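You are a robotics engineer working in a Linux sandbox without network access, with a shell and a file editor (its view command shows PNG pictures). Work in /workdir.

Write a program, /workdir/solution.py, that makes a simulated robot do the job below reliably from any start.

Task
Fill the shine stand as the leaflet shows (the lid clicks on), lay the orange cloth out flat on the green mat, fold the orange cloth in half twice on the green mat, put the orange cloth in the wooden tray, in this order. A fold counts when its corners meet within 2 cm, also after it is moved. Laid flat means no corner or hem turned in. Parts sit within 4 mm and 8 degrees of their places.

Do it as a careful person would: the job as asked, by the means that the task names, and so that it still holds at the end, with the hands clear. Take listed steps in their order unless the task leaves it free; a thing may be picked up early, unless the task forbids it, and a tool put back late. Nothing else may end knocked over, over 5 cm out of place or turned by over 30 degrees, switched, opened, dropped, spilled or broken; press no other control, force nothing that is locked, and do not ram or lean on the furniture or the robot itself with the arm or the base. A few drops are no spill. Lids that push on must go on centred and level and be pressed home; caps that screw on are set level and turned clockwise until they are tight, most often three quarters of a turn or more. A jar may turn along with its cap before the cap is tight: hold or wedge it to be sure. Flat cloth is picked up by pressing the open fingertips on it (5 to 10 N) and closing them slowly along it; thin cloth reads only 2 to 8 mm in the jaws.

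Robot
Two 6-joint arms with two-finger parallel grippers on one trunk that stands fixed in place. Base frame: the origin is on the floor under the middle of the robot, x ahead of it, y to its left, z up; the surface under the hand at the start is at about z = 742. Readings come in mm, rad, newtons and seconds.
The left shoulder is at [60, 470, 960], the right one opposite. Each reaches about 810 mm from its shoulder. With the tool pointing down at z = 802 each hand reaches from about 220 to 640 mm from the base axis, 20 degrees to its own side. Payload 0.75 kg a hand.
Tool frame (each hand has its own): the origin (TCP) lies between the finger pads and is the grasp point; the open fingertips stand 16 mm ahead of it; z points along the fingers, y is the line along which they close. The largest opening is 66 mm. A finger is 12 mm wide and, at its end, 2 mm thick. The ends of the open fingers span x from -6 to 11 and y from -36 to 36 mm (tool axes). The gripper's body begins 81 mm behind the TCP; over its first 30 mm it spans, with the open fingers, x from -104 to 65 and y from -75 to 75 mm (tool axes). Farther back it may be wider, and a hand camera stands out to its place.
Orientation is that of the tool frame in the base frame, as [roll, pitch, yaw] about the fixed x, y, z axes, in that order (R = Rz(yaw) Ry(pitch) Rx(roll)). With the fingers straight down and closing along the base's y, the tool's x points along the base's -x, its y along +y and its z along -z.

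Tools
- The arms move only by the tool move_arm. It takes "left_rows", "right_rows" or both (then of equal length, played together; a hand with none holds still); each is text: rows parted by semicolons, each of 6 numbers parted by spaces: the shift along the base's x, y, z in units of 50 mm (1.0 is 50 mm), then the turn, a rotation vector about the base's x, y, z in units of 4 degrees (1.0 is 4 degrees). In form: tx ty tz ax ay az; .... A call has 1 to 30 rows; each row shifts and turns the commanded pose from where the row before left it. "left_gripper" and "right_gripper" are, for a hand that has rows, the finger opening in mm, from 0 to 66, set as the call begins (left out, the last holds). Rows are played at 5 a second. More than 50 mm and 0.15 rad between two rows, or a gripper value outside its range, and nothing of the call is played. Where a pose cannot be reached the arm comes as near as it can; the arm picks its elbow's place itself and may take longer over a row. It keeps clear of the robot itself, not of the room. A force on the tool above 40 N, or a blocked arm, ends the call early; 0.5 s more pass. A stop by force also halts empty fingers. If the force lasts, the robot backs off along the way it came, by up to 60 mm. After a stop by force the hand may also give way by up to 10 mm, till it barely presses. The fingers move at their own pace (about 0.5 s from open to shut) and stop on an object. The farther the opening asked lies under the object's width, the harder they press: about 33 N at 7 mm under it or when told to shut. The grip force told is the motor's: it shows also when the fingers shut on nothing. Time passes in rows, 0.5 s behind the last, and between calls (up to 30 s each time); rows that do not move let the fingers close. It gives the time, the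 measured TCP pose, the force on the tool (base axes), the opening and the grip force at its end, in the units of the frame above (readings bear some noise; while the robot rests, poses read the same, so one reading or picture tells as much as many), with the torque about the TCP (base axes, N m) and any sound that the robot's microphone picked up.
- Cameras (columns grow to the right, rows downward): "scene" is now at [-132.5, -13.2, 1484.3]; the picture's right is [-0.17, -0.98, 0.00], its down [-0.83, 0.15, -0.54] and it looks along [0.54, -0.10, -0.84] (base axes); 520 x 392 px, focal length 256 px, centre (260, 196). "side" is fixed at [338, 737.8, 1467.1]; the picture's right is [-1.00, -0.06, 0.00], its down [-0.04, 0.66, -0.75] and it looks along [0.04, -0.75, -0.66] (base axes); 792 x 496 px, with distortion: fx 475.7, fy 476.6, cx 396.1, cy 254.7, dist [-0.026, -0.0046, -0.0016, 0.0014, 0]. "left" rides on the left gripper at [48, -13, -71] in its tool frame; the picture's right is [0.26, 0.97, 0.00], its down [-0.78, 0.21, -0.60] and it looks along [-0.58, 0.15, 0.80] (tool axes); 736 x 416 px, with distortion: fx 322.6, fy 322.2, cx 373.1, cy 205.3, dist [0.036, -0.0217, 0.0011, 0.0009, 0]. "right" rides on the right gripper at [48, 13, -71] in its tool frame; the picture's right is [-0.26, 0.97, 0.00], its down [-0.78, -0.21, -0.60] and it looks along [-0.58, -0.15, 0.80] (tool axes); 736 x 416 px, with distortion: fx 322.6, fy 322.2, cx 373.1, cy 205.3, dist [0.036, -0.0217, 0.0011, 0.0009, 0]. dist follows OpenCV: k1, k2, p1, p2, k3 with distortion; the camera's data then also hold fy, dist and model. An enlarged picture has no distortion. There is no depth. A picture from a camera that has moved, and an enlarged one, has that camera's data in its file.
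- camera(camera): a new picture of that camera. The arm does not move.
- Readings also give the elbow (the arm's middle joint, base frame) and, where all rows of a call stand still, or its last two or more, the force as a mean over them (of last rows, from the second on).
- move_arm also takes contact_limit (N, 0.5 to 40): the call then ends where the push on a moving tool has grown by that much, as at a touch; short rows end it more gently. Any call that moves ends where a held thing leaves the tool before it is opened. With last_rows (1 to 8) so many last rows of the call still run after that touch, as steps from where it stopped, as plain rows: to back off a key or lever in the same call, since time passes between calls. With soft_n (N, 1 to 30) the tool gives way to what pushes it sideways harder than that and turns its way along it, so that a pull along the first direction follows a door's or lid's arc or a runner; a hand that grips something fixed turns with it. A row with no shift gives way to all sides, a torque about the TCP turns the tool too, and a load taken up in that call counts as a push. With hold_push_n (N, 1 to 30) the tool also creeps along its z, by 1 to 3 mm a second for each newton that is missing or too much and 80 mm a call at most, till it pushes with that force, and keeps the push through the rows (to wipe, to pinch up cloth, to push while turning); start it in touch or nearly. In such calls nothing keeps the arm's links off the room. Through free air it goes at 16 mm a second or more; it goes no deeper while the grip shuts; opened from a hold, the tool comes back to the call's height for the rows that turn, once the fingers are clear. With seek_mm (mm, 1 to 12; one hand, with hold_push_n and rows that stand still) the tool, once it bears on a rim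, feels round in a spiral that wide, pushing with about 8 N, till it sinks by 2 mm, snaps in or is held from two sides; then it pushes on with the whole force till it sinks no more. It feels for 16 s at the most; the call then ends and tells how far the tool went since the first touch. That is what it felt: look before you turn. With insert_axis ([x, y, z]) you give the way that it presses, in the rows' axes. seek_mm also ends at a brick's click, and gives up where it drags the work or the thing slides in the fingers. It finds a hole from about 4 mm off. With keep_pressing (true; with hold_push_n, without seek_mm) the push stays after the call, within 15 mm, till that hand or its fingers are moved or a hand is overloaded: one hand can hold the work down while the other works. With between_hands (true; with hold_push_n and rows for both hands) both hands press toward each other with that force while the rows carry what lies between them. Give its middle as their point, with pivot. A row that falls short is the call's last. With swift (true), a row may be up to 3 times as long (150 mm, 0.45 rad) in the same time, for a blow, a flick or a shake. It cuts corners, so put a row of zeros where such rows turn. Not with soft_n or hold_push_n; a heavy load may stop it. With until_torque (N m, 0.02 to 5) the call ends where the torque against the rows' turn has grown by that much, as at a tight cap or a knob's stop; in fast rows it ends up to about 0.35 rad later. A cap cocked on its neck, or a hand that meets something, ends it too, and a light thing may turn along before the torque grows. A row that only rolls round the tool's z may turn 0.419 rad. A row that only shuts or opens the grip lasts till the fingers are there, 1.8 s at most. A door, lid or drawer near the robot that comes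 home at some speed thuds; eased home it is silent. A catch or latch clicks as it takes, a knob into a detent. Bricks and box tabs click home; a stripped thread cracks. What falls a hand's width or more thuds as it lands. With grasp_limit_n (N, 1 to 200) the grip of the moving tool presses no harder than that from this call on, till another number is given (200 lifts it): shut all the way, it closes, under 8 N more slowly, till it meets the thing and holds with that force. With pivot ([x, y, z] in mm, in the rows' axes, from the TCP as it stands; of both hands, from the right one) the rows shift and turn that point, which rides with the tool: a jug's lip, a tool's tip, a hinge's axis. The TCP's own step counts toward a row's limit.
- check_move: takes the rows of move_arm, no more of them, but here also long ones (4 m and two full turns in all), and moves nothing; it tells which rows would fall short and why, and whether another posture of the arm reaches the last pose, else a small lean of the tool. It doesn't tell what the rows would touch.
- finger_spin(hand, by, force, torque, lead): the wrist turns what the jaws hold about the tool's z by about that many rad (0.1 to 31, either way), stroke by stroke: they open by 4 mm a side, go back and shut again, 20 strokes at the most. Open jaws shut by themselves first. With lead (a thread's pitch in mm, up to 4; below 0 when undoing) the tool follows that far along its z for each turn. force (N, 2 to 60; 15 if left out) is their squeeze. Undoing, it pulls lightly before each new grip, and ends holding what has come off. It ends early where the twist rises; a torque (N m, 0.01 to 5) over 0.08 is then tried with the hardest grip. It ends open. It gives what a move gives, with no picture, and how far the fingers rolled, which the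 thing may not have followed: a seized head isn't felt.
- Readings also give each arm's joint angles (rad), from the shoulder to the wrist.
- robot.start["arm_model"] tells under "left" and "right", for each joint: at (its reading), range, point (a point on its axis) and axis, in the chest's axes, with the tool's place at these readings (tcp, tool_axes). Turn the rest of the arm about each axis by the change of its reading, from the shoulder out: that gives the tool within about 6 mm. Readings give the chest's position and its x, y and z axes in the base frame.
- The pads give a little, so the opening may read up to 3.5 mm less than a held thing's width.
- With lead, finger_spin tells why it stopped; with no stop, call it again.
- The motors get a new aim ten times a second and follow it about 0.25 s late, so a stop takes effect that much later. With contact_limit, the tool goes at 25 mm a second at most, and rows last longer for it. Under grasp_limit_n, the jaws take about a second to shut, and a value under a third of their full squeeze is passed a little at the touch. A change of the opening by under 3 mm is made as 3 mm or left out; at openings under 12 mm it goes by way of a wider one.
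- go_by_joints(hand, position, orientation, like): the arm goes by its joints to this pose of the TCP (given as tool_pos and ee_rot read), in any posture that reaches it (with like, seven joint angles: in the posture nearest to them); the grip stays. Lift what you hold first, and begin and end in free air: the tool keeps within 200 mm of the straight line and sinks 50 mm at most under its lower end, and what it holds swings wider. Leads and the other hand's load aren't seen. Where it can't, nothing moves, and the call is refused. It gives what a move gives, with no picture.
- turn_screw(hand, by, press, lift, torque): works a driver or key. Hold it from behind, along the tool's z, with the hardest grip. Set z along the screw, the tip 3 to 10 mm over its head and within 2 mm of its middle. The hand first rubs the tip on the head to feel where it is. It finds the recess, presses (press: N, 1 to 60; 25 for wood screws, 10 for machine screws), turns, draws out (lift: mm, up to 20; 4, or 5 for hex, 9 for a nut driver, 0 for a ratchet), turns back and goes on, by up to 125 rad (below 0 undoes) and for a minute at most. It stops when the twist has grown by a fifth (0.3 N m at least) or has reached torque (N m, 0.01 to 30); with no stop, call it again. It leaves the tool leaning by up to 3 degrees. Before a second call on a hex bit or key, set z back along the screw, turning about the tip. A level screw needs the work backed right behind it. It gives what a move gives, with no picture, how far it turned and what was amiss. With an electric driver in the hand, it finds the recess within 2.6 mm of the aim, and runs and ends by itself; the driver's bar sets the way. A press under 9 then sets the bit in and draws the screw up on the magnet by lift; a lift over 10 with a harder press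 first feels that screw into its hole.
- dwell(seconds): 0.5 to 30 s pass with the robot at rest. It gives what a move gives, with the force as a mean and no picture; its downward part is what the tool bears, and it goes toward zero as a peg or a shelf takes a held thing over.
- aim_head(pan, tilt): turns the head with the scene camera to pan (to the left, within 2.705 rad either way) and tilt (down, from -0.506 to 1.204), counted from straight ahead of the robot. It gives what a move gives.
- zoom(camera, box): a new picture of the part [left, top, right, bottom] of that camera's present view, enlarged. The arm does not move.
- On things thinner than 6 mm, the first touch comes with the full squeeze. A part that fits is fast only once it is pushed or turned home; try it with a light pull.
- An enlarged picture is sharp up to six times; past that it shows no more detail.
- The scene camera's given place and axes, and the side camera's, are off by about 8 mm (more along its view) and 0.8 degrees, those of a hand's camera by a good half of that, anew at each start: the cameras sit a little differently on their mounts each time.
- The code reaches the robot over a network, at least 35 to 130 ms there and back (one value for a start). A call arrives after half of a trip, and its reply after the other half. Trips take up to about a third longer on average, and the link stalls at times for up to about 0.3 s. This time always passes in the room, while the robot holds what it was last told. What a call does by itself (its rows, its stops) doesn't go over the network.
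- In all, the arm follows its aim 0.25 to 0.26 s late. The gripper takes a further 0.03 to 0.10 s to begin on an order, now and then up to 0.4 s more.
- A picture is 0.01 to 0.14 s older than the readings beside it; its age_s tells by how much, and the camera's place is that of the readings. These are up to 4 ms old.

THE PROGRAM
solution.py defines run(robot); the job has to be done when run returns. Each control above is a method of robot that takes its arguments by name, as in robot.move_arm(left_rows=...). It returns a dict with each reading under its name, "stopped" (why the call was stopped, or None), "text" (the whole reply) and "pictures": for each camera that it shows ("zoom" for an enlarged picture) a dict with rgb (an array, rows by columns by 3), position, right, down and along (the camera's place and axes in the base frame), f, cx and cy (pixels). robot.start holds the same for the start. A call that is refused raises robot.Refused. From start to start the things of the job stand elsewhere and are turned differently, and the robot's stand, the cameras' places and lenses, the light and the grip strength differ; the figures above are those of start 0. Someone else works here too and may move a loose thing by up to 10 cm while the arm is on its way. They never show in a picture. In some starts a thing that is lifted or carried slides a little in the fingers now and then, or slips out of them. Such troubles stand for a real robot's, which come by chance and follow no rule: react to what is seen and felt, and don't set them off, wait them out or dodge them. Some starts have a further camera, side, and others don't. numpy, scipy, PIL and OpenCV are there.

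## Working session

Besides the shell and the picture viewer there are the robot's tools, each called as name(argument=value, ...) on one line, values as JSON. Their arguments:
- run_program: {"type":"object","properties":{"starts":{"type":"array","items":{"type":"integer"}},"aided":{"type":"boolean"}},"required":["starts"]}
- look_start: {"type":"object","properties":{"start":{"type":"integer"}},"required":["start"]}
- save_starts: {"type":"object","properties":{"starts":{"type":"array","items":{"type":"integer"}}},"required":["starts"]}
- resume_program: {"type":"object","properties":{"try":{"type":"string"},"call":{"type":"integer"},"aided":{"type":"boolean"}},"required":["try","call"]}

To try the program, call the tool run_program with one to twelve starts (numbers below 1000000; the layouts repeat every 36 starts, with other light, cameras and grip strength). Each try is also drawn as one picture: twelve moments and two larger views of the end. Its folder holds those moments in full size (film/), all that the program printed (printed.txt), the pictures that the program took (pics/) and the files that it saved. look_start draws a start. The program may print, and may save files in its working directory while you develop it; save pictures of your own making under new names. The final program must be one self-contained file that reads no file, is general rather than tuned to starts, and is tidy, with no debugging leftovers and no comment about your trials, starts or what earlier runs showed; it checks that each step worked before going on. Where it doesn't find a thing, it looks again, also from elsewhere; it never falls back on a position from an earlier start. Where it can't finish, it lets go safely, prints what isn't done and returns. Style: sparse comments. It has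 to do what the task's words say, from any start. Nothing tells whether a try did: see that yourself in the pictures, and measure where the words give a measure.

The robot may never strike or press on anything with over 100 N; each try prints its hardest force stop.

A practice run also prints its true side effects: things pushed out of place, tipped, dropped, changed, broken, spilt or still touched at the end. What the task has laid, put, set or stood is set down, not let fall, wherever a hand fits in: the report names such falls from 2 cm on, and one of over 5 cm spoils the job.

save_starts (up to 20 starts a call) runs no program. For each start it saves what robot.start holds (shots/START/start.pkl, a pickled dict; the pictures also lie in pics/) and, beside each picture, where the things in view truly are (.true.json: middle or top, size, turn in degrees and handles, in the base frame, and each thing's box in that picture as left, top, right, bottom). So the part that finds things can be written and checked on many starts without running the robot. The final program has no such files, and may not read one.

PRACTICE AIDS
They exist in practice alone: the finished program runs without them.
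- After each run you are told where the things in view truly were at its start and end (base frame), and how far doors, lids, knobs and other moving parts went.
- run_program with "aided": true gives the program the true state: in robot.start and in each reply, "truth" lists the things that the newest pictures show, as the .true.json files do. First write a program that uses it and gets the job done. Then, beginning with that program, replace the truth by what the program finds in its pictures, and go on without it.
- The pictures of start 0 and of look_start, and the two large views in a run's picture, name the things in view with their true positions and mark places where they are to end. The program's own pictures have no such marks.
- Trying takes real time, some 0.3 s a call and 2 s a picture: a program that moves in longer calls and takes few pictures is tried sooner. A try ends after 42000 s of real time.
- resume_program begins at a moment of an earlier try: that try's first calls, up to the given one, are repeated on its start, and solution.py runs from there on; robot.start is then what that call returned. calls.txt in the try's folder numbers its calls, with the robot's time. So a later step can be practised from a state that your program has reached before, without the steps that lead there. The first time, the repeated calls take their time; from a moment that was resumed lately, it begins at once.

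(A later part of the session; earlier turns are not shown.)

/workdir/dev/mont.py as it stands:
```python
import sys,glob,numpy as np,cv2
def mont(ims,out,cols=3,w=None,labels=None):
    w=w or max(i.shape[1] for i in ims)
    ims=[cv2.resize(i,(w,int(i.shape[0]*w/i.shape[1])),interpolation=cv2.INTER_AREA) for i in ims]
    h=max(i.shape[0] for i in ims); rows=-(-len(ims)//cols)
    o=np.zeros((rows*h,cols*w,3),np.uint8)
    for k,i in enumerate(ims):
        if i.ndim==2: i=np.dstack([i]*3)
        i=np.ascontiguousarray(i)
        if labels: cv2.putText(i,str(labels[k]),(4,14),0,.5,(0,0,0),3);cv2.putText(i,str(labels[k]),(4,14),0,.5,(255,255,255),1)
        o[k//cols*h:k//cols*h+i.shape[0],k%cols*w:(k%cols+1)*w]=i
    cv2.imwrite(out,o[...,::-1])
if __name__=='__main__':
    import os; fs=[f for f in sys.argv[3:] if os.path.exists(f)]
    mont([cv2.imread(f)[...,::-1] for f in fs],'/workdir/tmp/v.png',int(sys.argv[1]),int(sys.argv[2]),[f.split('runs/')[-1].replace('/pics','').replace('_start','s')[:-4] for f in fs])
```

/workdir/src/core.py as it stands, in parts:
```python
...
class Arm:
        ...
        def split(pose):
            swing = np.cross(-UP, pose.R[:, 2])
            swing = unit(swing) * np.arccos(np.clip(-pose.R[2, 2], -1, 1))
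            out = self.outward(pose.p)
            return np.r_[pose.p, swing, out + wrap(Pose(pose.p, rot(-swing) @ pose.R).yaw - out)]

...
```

```bash
cd /workdir; cat src/devlib.py; cat src/main.py; cat src/clear.py; cat src/things.py
```

```text
import os,pickle,time,sys
from core import *
np.set_printoptions(precision=1,suppress=True,linewidth=190)
class Proxy:
    "records every call, for offline work"
    def __init__(s,robot): s._r=robot; s.start=robot.start; s.Refused=robot.Refused; s.calls=[]; s.truth={t['name']:t for t in robot.start.get('truth',[])}
    def __getattr__(s,n):
        f=getattr(s._r,n)
        def g(**k):
            try: r=f(**k)
            except s.Refused as e: log('REFUSED',len(s.calls),n,e); raise
            s.calls.append((n,k,r))
            if r.get('pictures'): s.truth.update({t['name']:t for t in r.get('truth',[])})
            if r['stopped']: log('STOPPED',len(s.calls),r['stopped'])
            if not r.get('pictures'):
                for l in r['text'].split('\n'):
                    if not l.startswith(('t:','left_','right_','left joints','right joints','chest','head pan','stops so far')) and l.strip() and l!=r['stopped']: log('TEXT',len(s.calls),l[:200])
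            return r
        return g
_f=None
def log(*a,**k):
    global _f
    if _f is None: _f=open('log.txt','w')
    print(*a,file=_f,flush=True,**k)
def save_state(rig,name,**extra):
    r=rig.robot; rig.robot=None
    pickle.dump((rig,extra),open(name+'.pkl','wb')); rig.robot=r; log('state',name,'at call',len(r.calls))
def load_state(robot,path):
    rig,extra=pickle.load(open(path,'rb')); rig.robot=robot; rig.snaps=0; return rig,extra
def cloth_truth(rig,mat,tag=''):
    v=rig.head_view(mat.p-[25,0,0],310); t=rig.robot.truth['orange cloth']; c=np.array(t['own_corners'])
    log(tag,len(rig.robot.calls),'cloth',(c-at_height(mat.p,0)).astype(int).tolist(),t['lies_open'],t['top_z'],'sides',norm(c-np.roll(c,-1,0)))
    return c
def peek(rig,p,r=150):
    if 'side' not in SIDE: return
    v=SIDE['side']; c=v.project(p); h=r*v.scale(p)*np.array([1,.63])
    rig.robot.zoom(camera='side',box=[float(x) for x in np.r_[c-h,c+h]])
SIDE={}
def side_init(rig):
    try: SIDE['side']=View(rig.robot.camera(camera='side')['pictures']['side'])
    except Exception as e: log('no side',e)
S6=[1,1,1,57,57,57]
def st(rig,tag,*arms):
    log(tag,len(rig.robot.calls),*['%s %.1f %.1f %.1f F%d %d %d o%.1f'%(a.side[0],*a.aim.twist_to(a.pose)[:3],*a.force.round(),a.opening) for a in arms or rig.arms])
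def begin(robot):
    from calib import find_mat,calibrate_hands
    robot=Proxy(robot); rig=Rig(robot); path='/workdir/cache/%d.pkl'%start_no()
    if os.path.exists(path):
        old,ex=pickle.load(open(path,'rb')); mat,tm=ex['mat'],ex['true_mat']; rig.head=old.head
        for a,b in zip(rig.arms,old.arms): a.calibration=b.calibration; a.lead=b.lead
        for arm in rig.arms: rig.jump(arm,arm.home)
        rig.take(robot.aim_head(pan=-0.06,tilt=0.88)); rig.take(robot.dwell(seconds=.5))
        from calib import fit_grid
        rig.head=rig.head.placed(fit_grid(rig.head_view(mat.p-[25,0,0],310),mat,(8,4,2))[0].pose)
    else:
        for arm in rig.arms: rig.jump(arm,arm.home)
        mat=find_mat(rig); tm=np.array(robot.truth['green mat']['top'])
        calibrate_hands(rig,mat); rig.park(); save_state(rig,'cal',mat=mat,true_mat=tm)
    from calib import recentre
    mat=recentre(rig,mat); side_init(rig); TM.append(tm)
    return rig,mat
TM=[]
def resume(robot,path):
    rig,ex=load_state(Proxy(robot),'/workdir/runs/'+path+'.pkl'); TM.append(ex['true_mat']); side_init(rig); return rig,ex['mat']
def checkpoint(rig,mat,name): save_state(rig,name,mat=mat,true_mat=TM[0])
def start_no(): return int(os.getcwd().split('start')[-1].split('_')[0])
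def ctruth(rig,tag=''):
    t=rig.robot.truth.get('orange cloth')
    if not t or not TM: return
    c=np.array(t['own_corners'])-TM[0]
    log(tag,len(rig.robot.calls),'TRUE',c.astype(int).tolist(),t['lies_open'],t['top_z'],'sides',norm(c-np.roll(c,-1,0)))
    return c
NAMES={'wax tin':'small wax tin','tin lid':'blue tin lid','bottle':'white lotion bottle','dauber':'dauber','brush':'red shine brush'}
def ptruth(rig,mat,kind,pose):
    t=rig.robot.truth.get(NAMES[kind.name])
    if not t or not TM: return ''
    return 'TRUE %.1f %.1f %.1f t%d'%(*(mat.apply(np.array(t['centre'])-TM[0])-pose.apply([0,0,kind.height/2])),t['tilt'])
KEPT=[]
def keep(name,*a):
    KEPT.append(name); pickle.dump(a,open('k%02d %s.pkl'%(len(KEPT),name),'wb'))

_play=Rig.play
def _checked(self,paths,**k):
    from clear import hand_points,Solid
    from scipy.spatial import cKDTree
    P=hand_points(40); B=Solid(Pose([-120,0,0]),(300,700),0,870); n=len(next(iter(paths.values()))); gap=body=stand=999
    for i in list(range(0,n,2))+[n-1]:
        a,b=[(paths[x][i] if x in paths else x.aim).apply(P) for x in self.arms]
        gap=min(gap,cKDTree(a).query(b[::2],distance_upper_bound=60)[0].min()); body=min(body,B.distance(a).min(),B.distance(b).min())
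        if VS or self.obstacles: stand=min(stand,*[S.distance(np.r_[a,b]).min() for S in VS or self.obstacles])
    for a,ps in paths.items():
        q4=min(abs(a.joints_for(p)[4]) for p in ps); sp=max(norm(p.p-p.R[:,2]*HAND-a.shoulder-a.calibration[12:]) for p in ps)
        if q4<.2 or sp>598: log('TEXT sing',len(self.robot.calls),a.side,'q4 %.2f span %.0f'%(q4,sp),[(f.function,f.lineno) for f in __import__('inspect').stack() if f.function not in('go','carry','move','_checked','settle')][:2])
    if gap<1 or body<0 or stand<20: log('TEXT close',len(self.robot.calls),'gap %.0f body %.0f stand %.0f'%(gap,body,stand))
    return _play(self,paths,**k)
Rig.play=_checked
def spread(c,n):
    if c is None: return ''
    d=c[:,None]-c[None]
    if n==1: d=np.array([c[3]-c[0],c[2]-c[1]])
    return 'xy %.0f 3d %.0f'%(norm(d[...,:2]).max(),norm(d).max())+(' %s'%d.astype(int).tolist() if n==1 else '')
def snap(rig,name,point,radius):
    v=rig.head_view(point,radius); cv2.imwrite('v_%s.png'%name,v.rgb[...,::-1]); return v
def sidesnap(rig,name,p,r):
    if 'side' not in SIDE: return
    v=SIDE['side']; c=v.project(p); h=r*v.scale(p)*np.array([1,.63])
    cv2.imwrite('v_%s.png'%name,rig.robot.zoom(camera='side',box=[float(x) for x in np.r_[c-h,c+h]])['pictures']['zoom']['rgb'][...,::-1])

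def true_corners(f): return f.mat.apply(np.array(f.rig.robot.truth['orange cloth']['own_corners'])-TM[0])
def I(v): return str(np.round(v).astype(int).tolist()).replace(' ','')
def note(f,name,shape,F,pts=()):
    cv2.imwrite('v_%s.png'%name,shape.view.rgb[...,::-1]); c=true_corners(f); keep(name,shape.view,f.mat,F,c)
    log('NOTE',name,'FL,FR,NR,NL',I(F.local(c)),'seen',I(F.local(pts)[:,:2]) if len(pts) else '')

VS=[]
def virtual_stand(mat):
    from things import BOTTLE_POCKET,BUSH,TIN_POCKET,SLOT
    from clear import Solid,post
    S=mat@Pose([25.5,325,0])
    VS[:]=[Solid(S,(65,90),0,758),post(S.apply([*BOTTLE_POCKET,0]),16,818),post(S.apply([*BUSH,0]),13,854),post(S.apply([*TIN_POCKET,0]),27,782),Solid(S@Pose([*SLOT,0]),(17,55),0,780)]
def again(f,step,s):
    from cloth import Mishap
    for k in range(3):
        try: return step(s)
        except Mishap as e:
            log('TROUBLE',step.__name__,e)
            if 'pinch' not in str(e) and 'moved' not in str(e): raise
            f.rig.move({a:[a.aim.shifted(-UP*15*(a.opening<15))] for a in f.rig.arms},step=10)
            f.rig.move({a:[a.aim.shifted(UP*110)] for a in f.rig.arms},grip=40,step=15); f.rig.park(); s=f.see()
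    raise Trouble('gave up')

def away(rig):
    "fewer things in view at the end"
    rig.robot.aim_head(pan=-2.6,tilt=-.4)
    if min(a.opening for a in rig.arms)>15: rig.move({a:[a.tool(a.shoulder+[420,0,330],0,1.5)] for a in rig.arms})
Arm.cocked=False; Rig.obstacles=[]

def report(f,step,s):
    name=dict(spread='flat0',flatten='flat',fold_once='fold1',fold_again='fold2',stow='tray').get(step,step); c=true_corners(f)
    note(f,name,s,f.place if name=='fold2' else f.mat)
    if 'flat' in name: log('RESULT flat',f.rig.robot.truth['orange cloth']['lies_open'],I(norm(c-np.roll(c,-1,0))))
    if name=='fold1': log('RESULT f1',spread(c,1))
    if name=='fold2': log('RESULT f2',spread(c,2),I(f.place.local(c)))
    if name=='pat': log('RESULT pat',spread(c,2))
    if name=='face': log('RESULT face',spread(c,2))
    if name=='tray': log('RESULT stow',spread(c,2),I(f.mat.local(c)))
    else: checkpoint(f.rig,f.mat,name)
from fill import *
from cloth import *

# ---------------------------------------------------------------- the job

def get_ready(rig):
    """Finds the mat and calibrates the cameras and the hands on it."""
    for arm in rig.arms:
        rig.jump(arm, arm.home)
    mat = find_mat(rig)
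    calibrate_hands(rig, mat)
    rig.park()
    return recentre(rig, mat)


def run(robot):
    robot = Proxy(robot)  # DEV
    rig = Rig(robot)
    to_do = ["fill the shine stand", "lay the cloth flat and fold it twice", "put the cloth in the tray"]
    try:
        mat = get_ready(rig)
        TM.append(np.array(robot.truth['green mat']['top'])); side_init(rig)  # DEV
        filling = Filling(rig, mat)
        filling.fill()
        to_do.pop(0)
        rig.obstacles = filling.solids()[1:]
        folding = Folding(rig, mat)
        folding.fold()
        to_do.pop(0)
        folding.put_away()
        print("The job is done.")
        log('DONE')  # DEV
    except (Trouble, robot.Refused) as trouble:
        print("Stopped: %s. Not done: %s." % (trouble, "; ".join(to_do)))
        log('TROUBLE', trouble)  # DEV
        let_go(rig)
from core import *

# ---------------------------------------------------------------- clearance

class Solid:
    """An upright box with rounded upright edges, from the table to top; a cylinder if half is zero."""

    def __init__(self, pose, half, radius, top):
        self.pose, self.half, self.radius, self.top = pose, np.array(half, float), radius, top

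    def covers(self, point):
        return box_distance(self.pose.local(point), self.half, self.radius) < 0

    def distance(self, points):
        side = box_distance(self.pose.local(points), self.half, self.radius)
        above = points[:, 2] - self.top
        return np.where((side > 0) & (above > 0), np.hypot(side, above), np.maximum(side, above))


def post(point, radius, top):
    return Solid(Pose(point), (0, 0), radius, top)


def block(low, high, pitch=14.0):
    axes = [np.linspace(a, b, int(np.ceil(abs(b - a) / pitch)) + 1) for a, b in zip(low, high)]
    return np.stack(np.meshgrid(*axes), -1).reshape(-1, 3)


HAND_BODY = [block((-38, -76, -112), (32, 76, -78)), block((-110, -24, -160), (-38, 24, -81)),
             block((30, -30, -90), (64, 30, -56)), block((-40, -38, -230), (36, 38, -112), 24)]


def hand_pieces(opening):
    """The hand as convex clouds of points in the tool's frame."""
    finger = np.concatenate([block((-5 - 0.32 * back, opening / 2, 16 - back),
                                   (10 + 0.28 * back, opening / 2 + min(2.5 + 0.57 * back, 42), 16 - back), 7)
                             for back in (0, 4, 9, 16, 25, 36, 49, 64, 80)])
    return [finger, finger * [1, -1, 1]] + HAND_BODY


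def hand_points(opening):
    return np.concatenate(hand_pieces(opening))


def hide_arm(view, arm):
    """Marks what the arm covers in a picture from the head."""
    shoulder, elbow, wrist = (block(point - 35, point + 35, 70) + arm.calibration[12:]
                              for point in arm.chain(arm.joints + arm.calibration[:6])[1][1:4])
    links = [np.r_[shoulder, elbow], np.r_[elbow, wrist]]
    for points in links + [arm.pose.apply(piece) for piece in hand_pieces(arm.opening)]:
        cv2.fillConvexPoly(view.hidden, cv2.convexHull(np.int32(np.clip(view.project(points), -9999, 9999))), 1)


def clearance(pose, solids, points):
    points = pose.apply(points)
    return min([solid.distance(points).min() for solid in solids], default=999.0)
from core import *
from calib import *

# ---------------------------------------------------------------- rigid things

# Weights on the logarithms of red, green and blue that tell a piece from what is round it.
DARK, LIGHT, BLUE, YELLOW, RED = np.array([[-0.2, -0.3, -0.3], [0, 0.2, 0.7], [-0.6, 0, 0.6], [0.4, 0.3, -0.7],
                                           [0.8, -1.1, 0.3]])
ANY_EDGE = np.zeros(3)


def lathe(*rings, at=(0, 0)):
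    """Points on circles, each given as (radius, height)."""
    return np.concatenate([circle(at_height(at, z), radius, 48)[0] for radius, z in rings])


def slab(half_x, half_y, low, high, rounding=0.0, at=(0, 0)):
    ball = lathe(*[(np.cos(a), np.sin(a)) for a in np.linspace(-1.5, 1.5, 9)])[::3] if rounding else np.zeros((1, 3))
    corners = [(at[0] + x * (half_x - rounding), at[1] + y * (half_y - rounding), z)
               for x in (-1, 1) for y in (-1, 1) for z in (low + rounding, high - rounding)]
    return np.concatenate([corner + rounding * ball for corner in corners])


def log_colours(rgb):
    return np.log(blur(rgb, 0.7) + 8)


def silhouette(view, pose, pieces):
    """Points, pixels, outward normals and tints along the outlines of convex pieces, the top one first."""
    found, hulls = [], []
    for points, tint in pieces:
        pixels = view.project(pose.apply(points)).astype(np.float32)
        ring = cv2.convexHull(pixels, clockwise=True, returnPoints=False)[:, 0]
        ring = np.r_[ring, ring[0]]
        run = np.r_[0, np.cumsum(norm(np.diff(points[ring], axis=0)))]
        stops = np.linspace(0, run[-1], int(np.clip(run[-1] / 3, 16, 90)), endpoint=False) + 0.1
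        spots, ahead = (np.stack([np.interp(stops + shift, run, column) for column in points[ring].T], -1)
                        for shift in (0, 0.2))
        at, normals = view.across(pose.apply(spots), (ahead - spots) @ pose.R.T)
        keep = view.inside(at, 3) & (sample(view.hidden, at[None])[0] == 0)
        for hull in hulls:
            keep &= [cv2.pointPolygonTest(hull, (float(x), float(y)), True) < -1 for x, y in at]
        hulls.append(pixels[ring])
        found.append((spots[keep], at[keep], normals[keep], np.tile(tint, (keep.sum(), 1))))
    return join(found)


def match_edges(view, colours, pose, pieces, reach):
    """Finds the pieces' outlines within reach mm; also tells how many points were sought."""
    points, pixels, normals, tints = silhouette(view, pose, pieces)
    if len(points) == 0:
        return (points, pixels, normals), 0
    span = np.ceil(max(reach * view.scale(pose.apply(points)).mean(), 2))
    offsets = np.arange(-span, span + 0.1, 0.5)
    changes = -np.gradient(profiles(colours, pixels, normals, offsets, (-1, 0, 1)), axis=1)
    unsigned = 0.55 * np.minimum(norm(changes), 0.1 + 0.1 * norm(changes))
    slopes = np.where(tints.any(1)[:, None], (changes * tints[:, None]).sum(2), unsigned)
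    shift, height = peaks(slopes * (1 - 0.5 * (offsets / span) ** 2), offsets)
    keep = height > 0.018
    return (points[keep], (pixels + shift[:, None] * normals)[keep], normals[keep]), len(points)


def fit_pose(views, pieces, pose, spread, reaches=(6, 3, 1.5, 0.8), pivot=(0, 0, 0)):
    """The pose that fits the pictures best, and the share of the outline that is seen there.

    spread tells how far the pose may shift along, and turn about, its own axes at pivot."""
    colours = [log_colours(view.rgb) for view in views]
    free = np.diag(np.array(spread, float))[np.flatnonzero(spread)]
    x, support = np.zeros(len(free)), 0.0

    def place(x):
        return pose @ Pose(pivot).moved(x @ free) @ Pose(pivot).inverse()

    def errors(x):
        moved = place(x)
        return np.concatenate([misfit(view, moved.apply(points), pixels, normals)
                               for view, (points, pixels, normals) in zip(views, matches)])

    for reach in reaches:
        matches, sought = zip(*[match_edges(*pair, place(x), pieces, reach) for pair in zip(views, colours)])
        if len(errors(x)) < 14:
            return pose, 0.0
        slack = max(0.5, reach * views[0].scale(pose.apply(pivot)) / 4)
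        x = solve(lambda x: np.r_[errors(x), x * 0.5], x, np.full(len(x), 0.1), loss="cauchy", f_scale=slack).x
        support = (np.abs(errors(x)) < 2 * slack).sum() / max(sum(sought), 30)
    return place(x), support


def level_grid(centre, half, z):
    return np.stack(np.mgrid[-half[0]:half[0]:2.0, -half[1]:half[1]:2.0, 0:1], -1)[:, :, 0] + at_height(centre, z)


def shades(view):
    """Red over green, green over blue and brightness, each against the table's wood."""
    logs = log_colours(view.rgb)
    image = np.dstack([logs[..., :2] - logs[..., 1:], logs[..., 1]])
    wood = (np.abs(image[..., :2] - [0.16, 0.4]) < [0.14, 0.2]).all(2) & (view.hidden == 0)
    return image - np.float32(np.median(image[wood], 0) if wood.mean() > 0.05 else [0.15, 0.35, 4.9])


class Patch:
    """A level cut through a thing, and its shade with the leeway of that."""

    def __init__(self, z, half, radius, shade, leeway):
        self.z, self.half, self.radius, self.shade, self.leeway = z, half, radius, shade, leeway

    def scores(self, view, image, grid, yaws):
        pixels = view.project(grid + self.z * UP)
        like = np.exp(-0.5 * norm((image - self.shade) / self.leeway) ** 2) * (view.hidden == 0)
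        plan = sample(like, pixels) * view.inside(pixels)
        size = int(norm(self.half) + self.radius + 10) // 2
        window = 2.0 * np.stack(np.mgrid[-size:size + 1, -size:size + 1], -1)
        scores = []
        for yaw in yaws:
            distance = box_distance(window @ rot_z(yaw)[:2, :2], self.half, self.radius)
            inside, border = distance < 0, (distance > 3) & (distance < 10)
            scores.append(cv2.filter2D(plan, -1, inside / inside.sum() - 0.7 * border / border.sum()))
        return np.maximum(scores, 0)


class Kind:
    """What a thing looks like; its own frame lies in the middle of its foot."""

    def __init__(self, name, half, radius, height, pieces, patches, period=0, enough=0.55):
        self.name, self.half, self.radius, self.height = name, np.array(half, float), radius, height
        self.pieces, self.patches, self.period, self.enough = pieces, patches, np.radians(period), enough

    def refine(self, views, pose):
        reaches = (24, 12, 6, 3, 1.5, 0.8)[0 if self.half.min() > 100 else 2:]
        return fit_pose(views, self.pieces, pose, [6, 6, 0, 0, 0, 0.08 if self.period else 0], reaches)

    def search(self, view, centre, half, foot=TABLE_Z):
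        """The likeliest pose of the thing, standing within half of centre, and its support."""
        grid = level_grid(centre, half, foot)
        yaws = np.radians(np.arange(0, 180, 6)) if self.period else [0.0]
        image = shades(view)
        scores = np.prod([patch.scores(view, image, grid, yaws) for patch in self.patches], 0)
        scores **= 1 / len(self.patches)
        top = scores.max(0)
        cells = np.argwhere((top == ndimage.maximum_filter(top, 11)) & (top > max(0.15, 0.5 * top.max())))
        fits = [self.refine([view], Pose(grid[i, j], rot_z(yaws[scores[:, i, j].argmax()] + turn)))
                for i, j in sorted(cells, key=lambda cell: -top[tuple(cell)])[:4]
                for turn in np.arange(0, max(self.period - 0.1, 0.1), np.pi / 2)]
        return max(fits, key=lambda fit: fit[1], default=(None, 0.0))


TIN = Kind("wax tin", (0, 0), 26, 29,
           [(lathe((23.05, 29)), DARK)],
           [Patch(29, (0, 0), 22, (0.07, -0.18, -0.8), (0.08, 0.07, 0.35))], enough=0.62)
LID = Kind("tin lid", (0, 0), 27, 10,
           [(lathe((18.5, 10)), BLUE), (lathe((21.3, 10)), YELLOW), (lathe((27, 9), (27, 5)), BLUE)],
           [Patch(9, (0, 0), 26, (-0.56, -0.92, -0.6), (0.2, 0.2, 0.35))])
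BRUSH = Kind("brush", (52, 14), 3, 30,
             [(slab(54.7, 16.75, 12.5, 30.2, 4), RED)],
             [Patch(24, (51, 13), 3, (0.56, -0.18, -0.65), (0.2, 0.14, 0.5))], period=180)
BOTTLE = Kind("bottle", (0, 0), 16, 70,
              [(lathe((9.6, 69.7), (9.6, 56.3)), DARK), (lathe((9.6, 56.3), (16, 48.3), (16, 31)), LIGHT),
               (lathe((16, 31), (16, 22.5)), DARK), (lathe((16, 22.5), (16, 0)), BLUE)],
              [Patch(64, (0, 0), 10, (-0.14, -0.32, -1.1), (0.1, 0.12, 0.6)),
               Patch(28, (0, 0), 13, (-0.13, -0.27, 0.3), (0.08, 0.1, 0.35))])
DAUBER = Kind("dauber", (0, 0), 13, 106,
              [(lathe((12.8, 104.3), (11, 88.3)), DARK), (lathe((11.4, 88.3), (11.4, 80)), YELLOW),
               (lathe((5.5, 80), (5.5, 2), (4, 0)), YELLOW)],
              [Patch(98, (0, 0), 13, (-0.02, -0.22, -0.9), (0.08, 0.09, 0.55)),
               Patch(12, (18, 18), 1, (-0.33, -0.42, -0.5), (0.12, 0.12, 0.5))], enough=0.48)

STAND_TOP, BUSH_TOP = 18.0, 38.0
TIN_POCKET, BOTTLE_POCKET, SLOT, BUSH = (-24.4, 50.1), (-24.4, -45.0), (35.6, 25.0), (35.5, -66.3)
STAND = Kind("shine stand", (65, 90), 0, STAND_TOP,
             [(lathe((5.6, BUSH_TOP), at=BUSH), DARK), (lathe((12, BUSH_TOP), (12, STAND_TOP), at=BUSH), YELLOW),
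              (lathe((26.9, STAND_TOP), at=TIN_POCKET), DARK), (lathe((16.8, STAND_TOP), at=BOTTLE_POCKET), DARK),
              (slab(15.1, 52.1, STAND_TOP, STAND_TOP, at=SLOT), DARK)]
             + [(lathe((3.6, STAND_TOP), (2.5, STAND_TOP + 1), at=(56.3 * x, 81.2 * y)), BLUE)
                for x in (-1, 1) for y in (-1, 1)] + [(slab(65, 90, 0, STAND_TOP), YELLOW)],
             [Patch(14, (65, 90), 0, (0.12, 0.16, 0), (0.06, 0.08, 0.5))], period=360)
TRAY = Kind("wooden tray", (128, 114), 0, 26,
            [(slab(127, 113, 0, 25.5, 2), 0.5 * DARK + RED)],
            [Patch(16, (128, 114), 0, (0.2, 0, -0.6), (0.1, 0.12, 0.45))], period=180)


def find_plate(view, centre, half):
    """The blue plate of the next job, as a pose and half sides; None if it is not in view."""
    grid = level_grid(centre, half, TABLE_Z + 6)
    pixels = view.project(grid)
    blue = (norm((sample(shades(view), pixels)[..., :2] - [-0.45, -0.66])) < 0.17) & view.inside(pixels)
    blue = cv2.morphologyEx(blue.astype(np.uint8), cv2.MORPH_OPEN, disc(2))
    if blue.sum() < 1500:
        return None
    middle, size, angle = cv2.minAreaRect(grid[largest_blob(blue) > 0][:, :2].astype(np.float32))
    return Pose(at_height(middle, TABLE_Z), rot_z(np.radians(angle))), np.array(size) / 2
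```

```bash
cd /workdir; python3 dev/mont.py 3 640 runs/102_start696/pics/{134_zoom,137_left,147_left,149_zoom,150_zoom,152_left}.png
```

```text
(no output)
```

View /workdir/tmp/v.png

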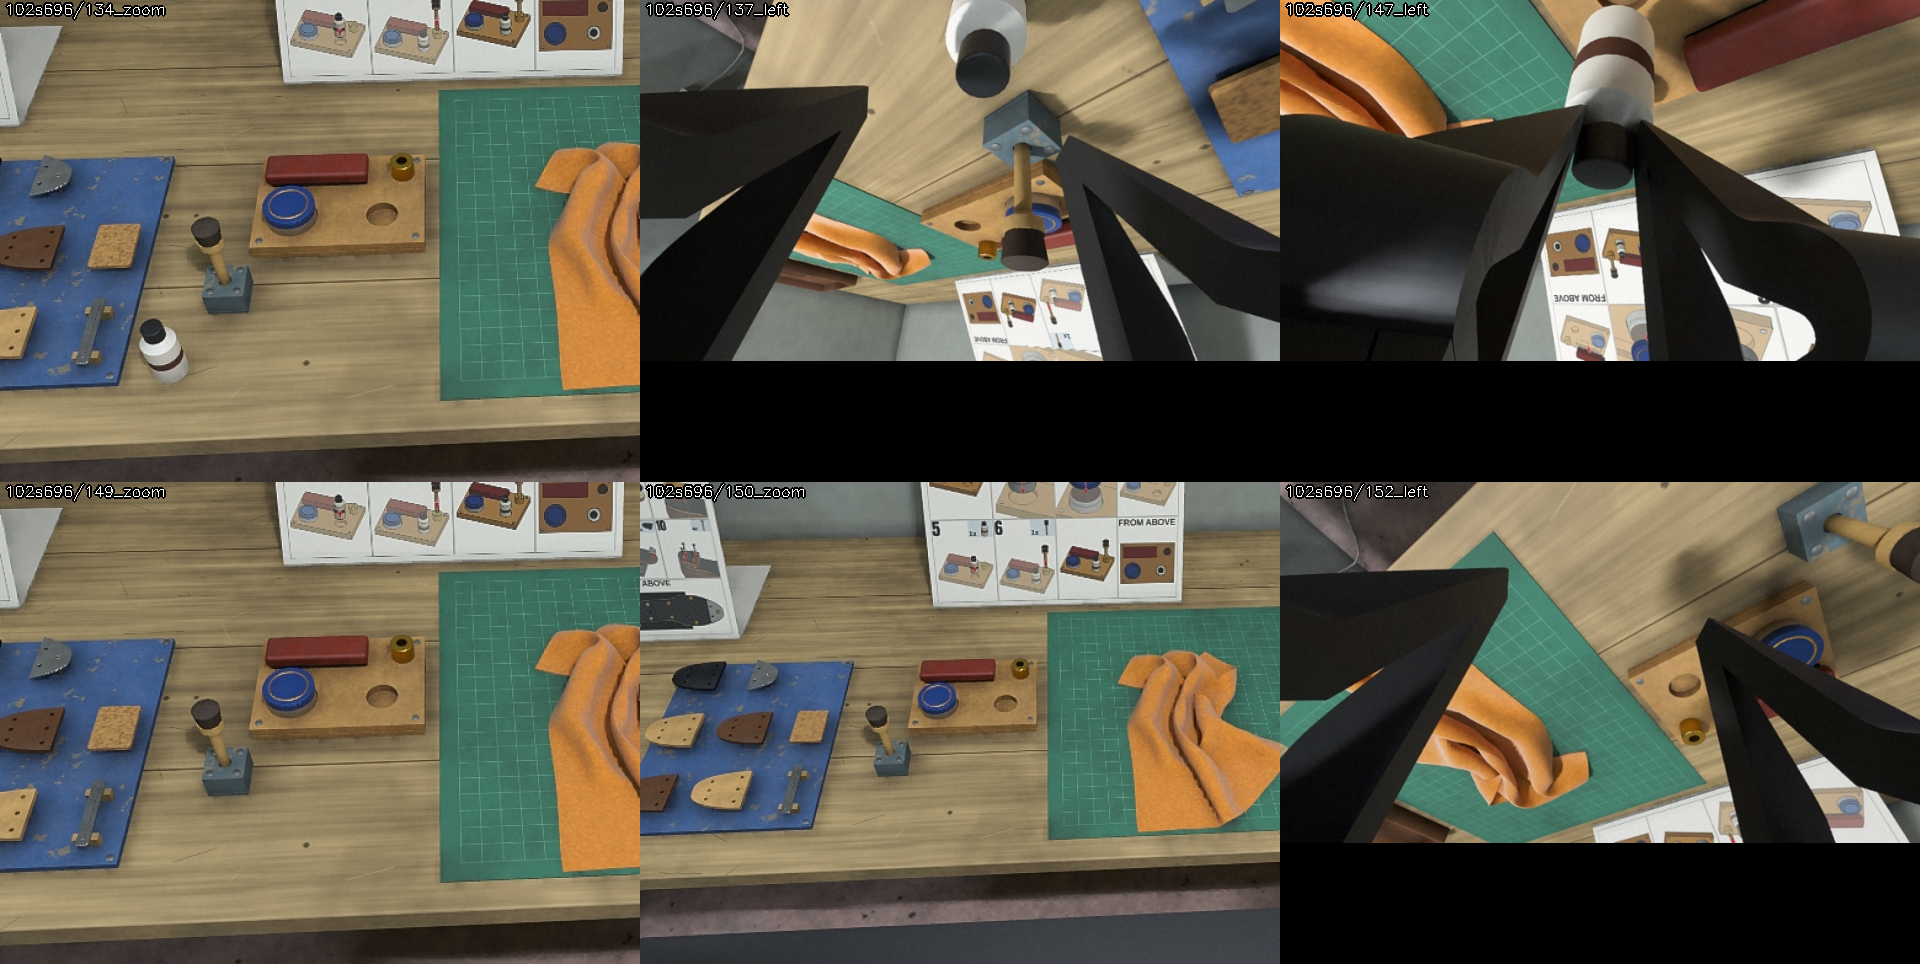

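```bash
cd /workdir; grep -H "leaves\|left the\|slip\|thud" runs/*/log.txt | cut -c1-170 | tail -60; python3 - <<'E'
import glob,re
n=0
for f in sorted(glob.glob('runs/*/log.txt')):
    part=None
    for l in open(f):
        if l.startswith('plan'): part=l.split('[')[0][5:]
        if l.startswith('  in hand'):
            m=re.findall(r'\[([^\]]*)\]',l)
            try: v=[float(x) for x in m[0].split()]; r=[float(x) for x in m[1].split()]
            except: continue
            n+=1
            if abs(v[2])>3 or abs(v[0])>4 or abs(r[1])>5: print(f[5:18],part,l.strip())
print(n)
E
```

```text
runs/008_start1/log.txt:STOPPED 38 stopped in row 3 (left hand): the held thing left the tool; the commanded pose is now the measured one
runs/008_start6/log.txt:STOPPED 44 stopped in row 3 (left hand): the held thing left the tool; the commanded pose is now the measured one
runs/010_start14/log.txt:STOPPED 11 stopped in row 3 (left hand): the held thing left the tool; the commanded pose is now the measured one
runs/010_start2/log.txt:STOPPED 13 stopped in row 3 (left hand): the held thing left the tool; the commanded pose is now the measured one
runs/011_start2/log.txt:STOPPED 13 stopped in row 3 (right hand): the held thing left the tool; the commanded pose is now the measured one
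runs/012_start14/log.txt:STOPPED 26 stopped in row 3 (left hand): the held thing left the tool; the commanded pose is now the measured one
runs/019_start12/log.txt:STOPPED 64 stopped in row 2 (left hand): the held thing left the tool; the commanded pose is now the measured one
runs/023_start6/log.txt:STOPPED 21 stopped in row 5 (left hand): the held thing left the tool; the commanded pose is now the measured one
runs/023_start9/log.txt:STOPPED 23 stopped in row 5 (left hand): the held thing left the tool; the commanded pose is now the measured one
runs/026_start3/log.txt:STOPPED 29 stopped in row 3 (right hand): the held thing left the tool; the commanded pose is now the measured one
runs/042_start17/log.txt:STOPPED 56 stopped in row 3 (left hand): the held thing left the tool; the commanded pose is now the measured one
runs/042_start3/log.txt:STOPPED 55 stopped in row 3 (left hand): the held thing left the tool; the commanded pose is now the measured one
runs/042_start4/log.txt:STOPPED 57 stopped in row 3 (left hand): the held thing left the tool; the commanded pose is now the measured one
runs/043_start1/log.txt:STOPPED 46 stopped in row 5 (right hand): the held thing left the tool; the commanded pose is now the measured one
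runs/043_start12/log.txt:STOPPED 51 stopped in row 4 (right hand): the held thing left the tool; the commanded pose is now the measured one
runs/043_start4/log.txt:TROUBLE the cloth slipped out of the fingers
runs/043_start5/log.txt:STOPPED 51 stopped in row 4 (left hand): the held thing left the tool; the commanded pose is now the measured one
runs/043_start7/log.txt:STOPPED 33 stopped in row 4 (right hand): the held thing left the tool; the commanded pose is now the measured one
runs/044_start1/log.txt:STOPPED 51 stopped in row 4 (left hand): the held thing left the tool; the commanded pose is now the measured one
runs/044_start15/log.txt:STOPPED 31 stopped in row 3 (right hand): the held thing left the tool; the commanded pose is now the measured one
runs/044_start2/log.txt:STOPPED 52 stopped in row 4 (right hand): the held thing left the tool; the commanded pose is now the measured one
runs/044_start3/log.txt:STOPPED 32 stopped in row 3 (right hand): the held thing left the tool; the commanded pose is now the measured one
runs/044_start4/log.txt:TROUBLE the cloth slipped out of the fingers
runs/044_start7/log.txt:TROUBLE the cloth slipped out of the fingers
runs/046_start3/log.txt:STOPPED 57 stopped in row 4 (left hand): the held thing left the tool; the commanded pose is now the measured one
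runs/046_start4/log.txt:STOPPED 55 stopped in row 4 (right hand): the held thing left the tool; the commanded pose is now the measured one
runs/047_start1/log.txt:STOPPED 78 stopped in row 3 (left hand): the held thing left the tool; the commanded pose is now the measured one
runs/047_start12/log.txt:STOPPED 84 stopped in row 3 (left hand): the held thing left the tool; the commanded pose is now the measured one
runs/047_start15/log.txt:STOPPED 83 stopped in row 3 (left hand): the held thing left the tool; the commanded pose is now the measured one
runs/054_start4/log.txt:TROUBLE fold_again the cloth slipped out of the fingers
runs/054_start4/log.txt:TROUBLE the cloth slipped out of the fingers
runs/054_start7/log.txt:TROUBLE fold_again the cloth slipped out of the fingers
runs/054_start7/log.txt:TROUBLE the cloth slipped out of the fingers
runs/054_start8/log.txt:TROUBLE fold_again the cloth slipped out of the fingers
runs/054_start8/log.txt:TROUBLE the cloth slipped out of the fingers
runs/065_start4/log.txt:TROUBLE fold_again the cloth slipped out of the fingers
runs/065_start4/log.txt:TROUBLE the cloth slipped out of the fingers
runs/065_start8/log.txt:TROUBLE fold_again the cloth slipped out of the fingers
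runs/065_start8/log.txt:TROUBLE the cloth slipped out of the fingers
runs/069_start3/log.txt:TROUBLE fold_again the cloth slipped out of the fingers
runs/069_start3/log.txt:TROUBLE the cloth slipped out of the fingers
runs/074_start7/log.txt:STOPPED 46 stopped in row 3 (right hand): the held thing left the tool; the commanded pose is now the measured one
runs/080_start85/log.txt:STOPPED 95 stopped in row 13 (left hand): the held thing left the tool; the commanded pose is now the measured one
runs/081_start109/log.txt:STOPPED 307 stopped in row 3 (right hand): the held thing left the tool; the commanded pose is now the measured one
runs/081_start82/log.txt:STOPPED 286 stopped in row 21 (right hand): the held thing left the tool; the commanded pose is now the measured one
runs/081_start83/log.txt:STOPPED 290 stopped in row 13 (left hand): the held thing left the tool; the commanded pose is now the measured one
runs/086_start12/log.txt:STOPPED 139 stopped in row 3 (left hand): the held thing left the tool; the commanded pose is now the measured one
runs/087_start16/log.txt:STOPPED 119 stopped in row 3 (right hand): the held thing left the tool; the commanded pose is now the measured one
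runs/088_start221/log.txt:STOPPED 45 stopped in row 5 (left hand): the held thing left the tool; the commanded pose is now the measured one
runs/088_start225/log.txt:STOPPED 97 stopped in row 7 (left hand): the held thing left the tool; the commanded pose is now the measured one
runs/101_start356/log.txt:STOPPED 105 stopped in row 5 (left hand): the held thing left the tool; the commanded pose is now the measured one
runs/101_start356/log.txt:STOPPED 212 stopped in row 4 (left hand): the held thing left the tool; the commanded pose is now the measured one
runs/102_start696/log.txt:TEXT 129 heard: thud
019_start0/lo dauber 15.7  in hand 0.5 [ 0.5 -0.1 -0.1] [ 1.3  6.5 -0. ] stand [0.5 0.4 0. ]
019_start12/l tin lid 6.0  in hand 0.45 [ 1.5  1.5 24.6] [-0.2 -7.8 -0. ] stand [-0.5  0.1  0. ]
023_start12/l brush -5.2  in hand 0.82 [-1.5 -0.2 -1.3] [ 3.1 -6.5 -1.7] TRUE 2.3 -0.4 -0.3 t5
023_start3/lo brush 7.9  in hand 0.76 [ 0.9 -0.9 -1.5] [ 0.1 -5.6 -0.2] TRUE 0.9 -0.4 -0.3 t6
023_start6/lo brush 9.2  in hand 0.88 [ 0.3  0.  -0.4] [ 0.1 -5.6  0.1] TRUE -0.1 -0.6 -0.8 t6
023_start6/lo brush 9.2  in hand 0.94 [ 0.7 -0.  -1. ] [-0.1 -5.8  0.6] TRUE -1.2 -0.1 -2.1 t6
023_start9/lo brush 7.9  in hand 0.75 [ 4.2 -0.6  1.8] [-0.1  0.7 -0.5] TRUE -0.1 -0.1 -0.4 t1
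024_start15/l brush  in hand 0.9 [-3.  -0.2  3.2] [-0.1  0.6  0.1] TRUE -0.2 0.1 -0.2 t1
024_start39/l wax tin  in hand 1.0 [ 0.2 -0.  -0.6] [ -0.1 -14.3  -0. ] TRUE 0.7 -0.2 -0.6 t14
024_start5/lo brush  in hand 0.79 [-0.1  0.9  3.7] [-0.1  0.7 -0.4] TRUE 0.8 -0.7 -1.0 t2
025_start16/l wax tin  in hand 1.0 [ 1.5 -0.   4.5] [-0.3  0.7  0.1] TRUE 0.6 -1.1 -0.3 t1
025_start39/l wax tin  in hand 1.0 [ 0.6 -0.  -0.9] [ -0.  -10.1   0. ] TRUE -0.3 -1.1 -0.7 t11
025_start39/l wax tin  in hand 0.95 [ 0.2 -0.  -0.6] [-0.3 -8.  -0. ] TRUE 0.4 -1.0 -1.0 t10
025_start39/l wax tin  in hand 1.0 [-0.1  0.1 -0.4] [ 0.1 -6.   0. ] TRUE 0.2 -0.8 -0.4 t7
025_start39/l brush  in hand 0.9 [ 0.4  0.  -0.7] [0.1 5.7 0. ] TRUE 0.5 -0.4 -0.3 t7
025_start39/l brush  in hand 0.91 [ 0.2 -0.  -0.4] [-0.  -5.3 -0.1] TRUE 0.3 -1.0 0.0 t7
025_start39/l brush  in hand 0.91 [ 0.  -0.  -0.7] [ 0.1 -5.8 -0.1] TRUE 0.2 -0.9 -0.7 t7
025_start39/l brush  in hand 0.89 [ 0.   0.1 -0.7] [ 0.4 -5.3 -0.2] TRUE 0.5 -1.3 -0.1 t7
072_start3/lo dauber  in hand 0.67 [ 0.2 -0.  -1.7] [-2.5 -9.2 -0. ] TRUE 0.6 0.1 -0.3 t9
080_start73/l dauber  in hand 0.54 [0.3 0.  0.4] [ 3.   5.7 -0. ] TRUE 3.4 -0.2 0.3 t3
080_start85/l brush  in hand 0.92 [ 5.4 -0.3 -1.8] [ 0.   0.8 -0.4] TRUE 0.5 -0.8 0.5 t3
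080_start88/l dauber  in hand 0.63 [-0.8 -0.4 -2.4] [-1.1 15.7  0.1] TRUE 0.3 -0.9 0.4 t19
081_start120/ dauber  in hand 0.92 [-0.7 -0.1 -1.8] [-0.4  5.3  0.3] TRUE -0.4 -0.2 -1.2 t9
081_start156/ brush  in hand 0.99 [-0.7  0.1 -0.2] [0.  5.1 0. ] TRUE -0.3 -0.9 0.6 t5
081_start74/l tin lid  in hand 0.78 [0.4 0.3 5.1] [0.8 3.2 0. ] TRUE -0.6 -0.1 1.1 t4
081_start74/l brush  in hand 0.92 [ 5.3 -0.1  0.6] [0.  0.7 0.4] TRUE -0.4 -0.2 0.1 t1
084_start192/ brush  in hand 0.9 [-1.1 -0.1 -2.4] [ 0.   5.3 -0.1] TRUE -0.1 -0.9 0.7 t6
084_start194/ brush  in hand 0.94 [ 0.2 -0.2 -1.4] [ 0.   5.5 -0.2] TRUE -0.9 -1.0 -0.2 t6
084_start228/ brush  in hand 0.95 [-0.5 -0.  -0.6] [0.  5.7 0.2] TRUE -0.5 -1.0 -0.5 t6
088_start226/ brush  in hand 0.9 [ 0.2 -0.  -0.4] [0.  6.8 0.2] TRUE 0.6 -0.6 -0.5 t6
094_start268/ brush  in hand 0.71 [ 5.5 -0.1 -2.5] [ 0.   1.2 -0. ] TRUE -0.1 -2.0 -0.4 t1
094_start361/ bottle  in hand 0.93 [ 0.3 -0.   5.8] [ 0.1 -0.8 -0. ] TRUE 0.1 -0.1 -0.2 t1
095_start152/ tin lid  in hand 0.74 [0.6 0.3 3.1] [-0.1 -0.4 -0. ] TRUE -0.1 0.0 0.6 t0
095_start260/ brush  in hand 0.76 [-0.1  0.  -0.3] [0.  6.  0.5] TRUE 0.5 -1.2 -0.1 t6
095_start296/ brush  in hand 0.94 [-0.   0.  -0.8] [0.  6.1 0.2] TRUE 0.1 -0.1 0.5 t6
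100_start12/l tin lid  in hand 0.77 [ 1.1  0.2 -1.3] [  0.8 -10.1  -0. ] TRUE -1.4 -0.2 0.3 t8
100_start156/ brush  in hand 0.98 [-0.5 -0.2  3.2] [0.  4.5 0.3] TRUE -0.2 -1.0 -0.1 t5
100_start32/l brush  in hand 1.0 [ 0.2 -0.1  3.8] [0. 1. 0.] TRUE 0.3 -0.9 -0.2 t12
100_start32/l dauber  in hand 0.83 [-1.   0.2  2. ] [-0.1 18.3  0.1] TRUE -1.0 0.2 0.4 t20
100_start32/l dauber  in hand 0.63 [ 2.7  0.1 -3.3] [ 0.1 -3.1 -0.8] TRUE 0.7 -0.4 -7.6 t4
100_start32/l dauber  in hand 0.67 [ 5.3  0.5 -0.7] [ 0.2 -0.3 -0.2] TRUE -0.8 -0.5 -1.7 t1
100_start84/l wax tin  in hand 1.0 [1.6 0.1 3.1] [0.2 0.8 0. ] TRUE 0.1 -0.4 -0.2 t1
101_start356/ brush  in hand 0.94 [ 1.3 -0.2 -0.5] [ 0.  -5.2  0.2] TRUE 0.6 -0.4 -1.6 t6
101_start428/ tin lid  in hand 0.8 [-0.   0.5 -0.4] [ 0.6 -9.7 -0. ] TRUE -1.4 -0.7 2.0 t8
101_start444/ tin lid  in hand 0.79 [-0.5  0.  -0.3] [-0.5 -5.1  0. ] TRUE -1.6 0.1 1.3 t4
101_start444/ tin lid  in hand 0.76 [ 0.6 -0.1 -0.7] [ -0.8 -11.   -0. ] TRUE -1.3 1.3 0.8 t8
101_start444/ tin lid  in hand 0.84 [-1.6  0.1 -1.8] [-0.2  8.2  0.1] TRUE -0.8 -0.5 -0.6 t9
101_start444/ tin lid  in hand 0.82 [-0.6  0.   0.5] [  0.2 -13.7  -0.2] TRUE -2.5 -0.7 0.2 t13
785
```

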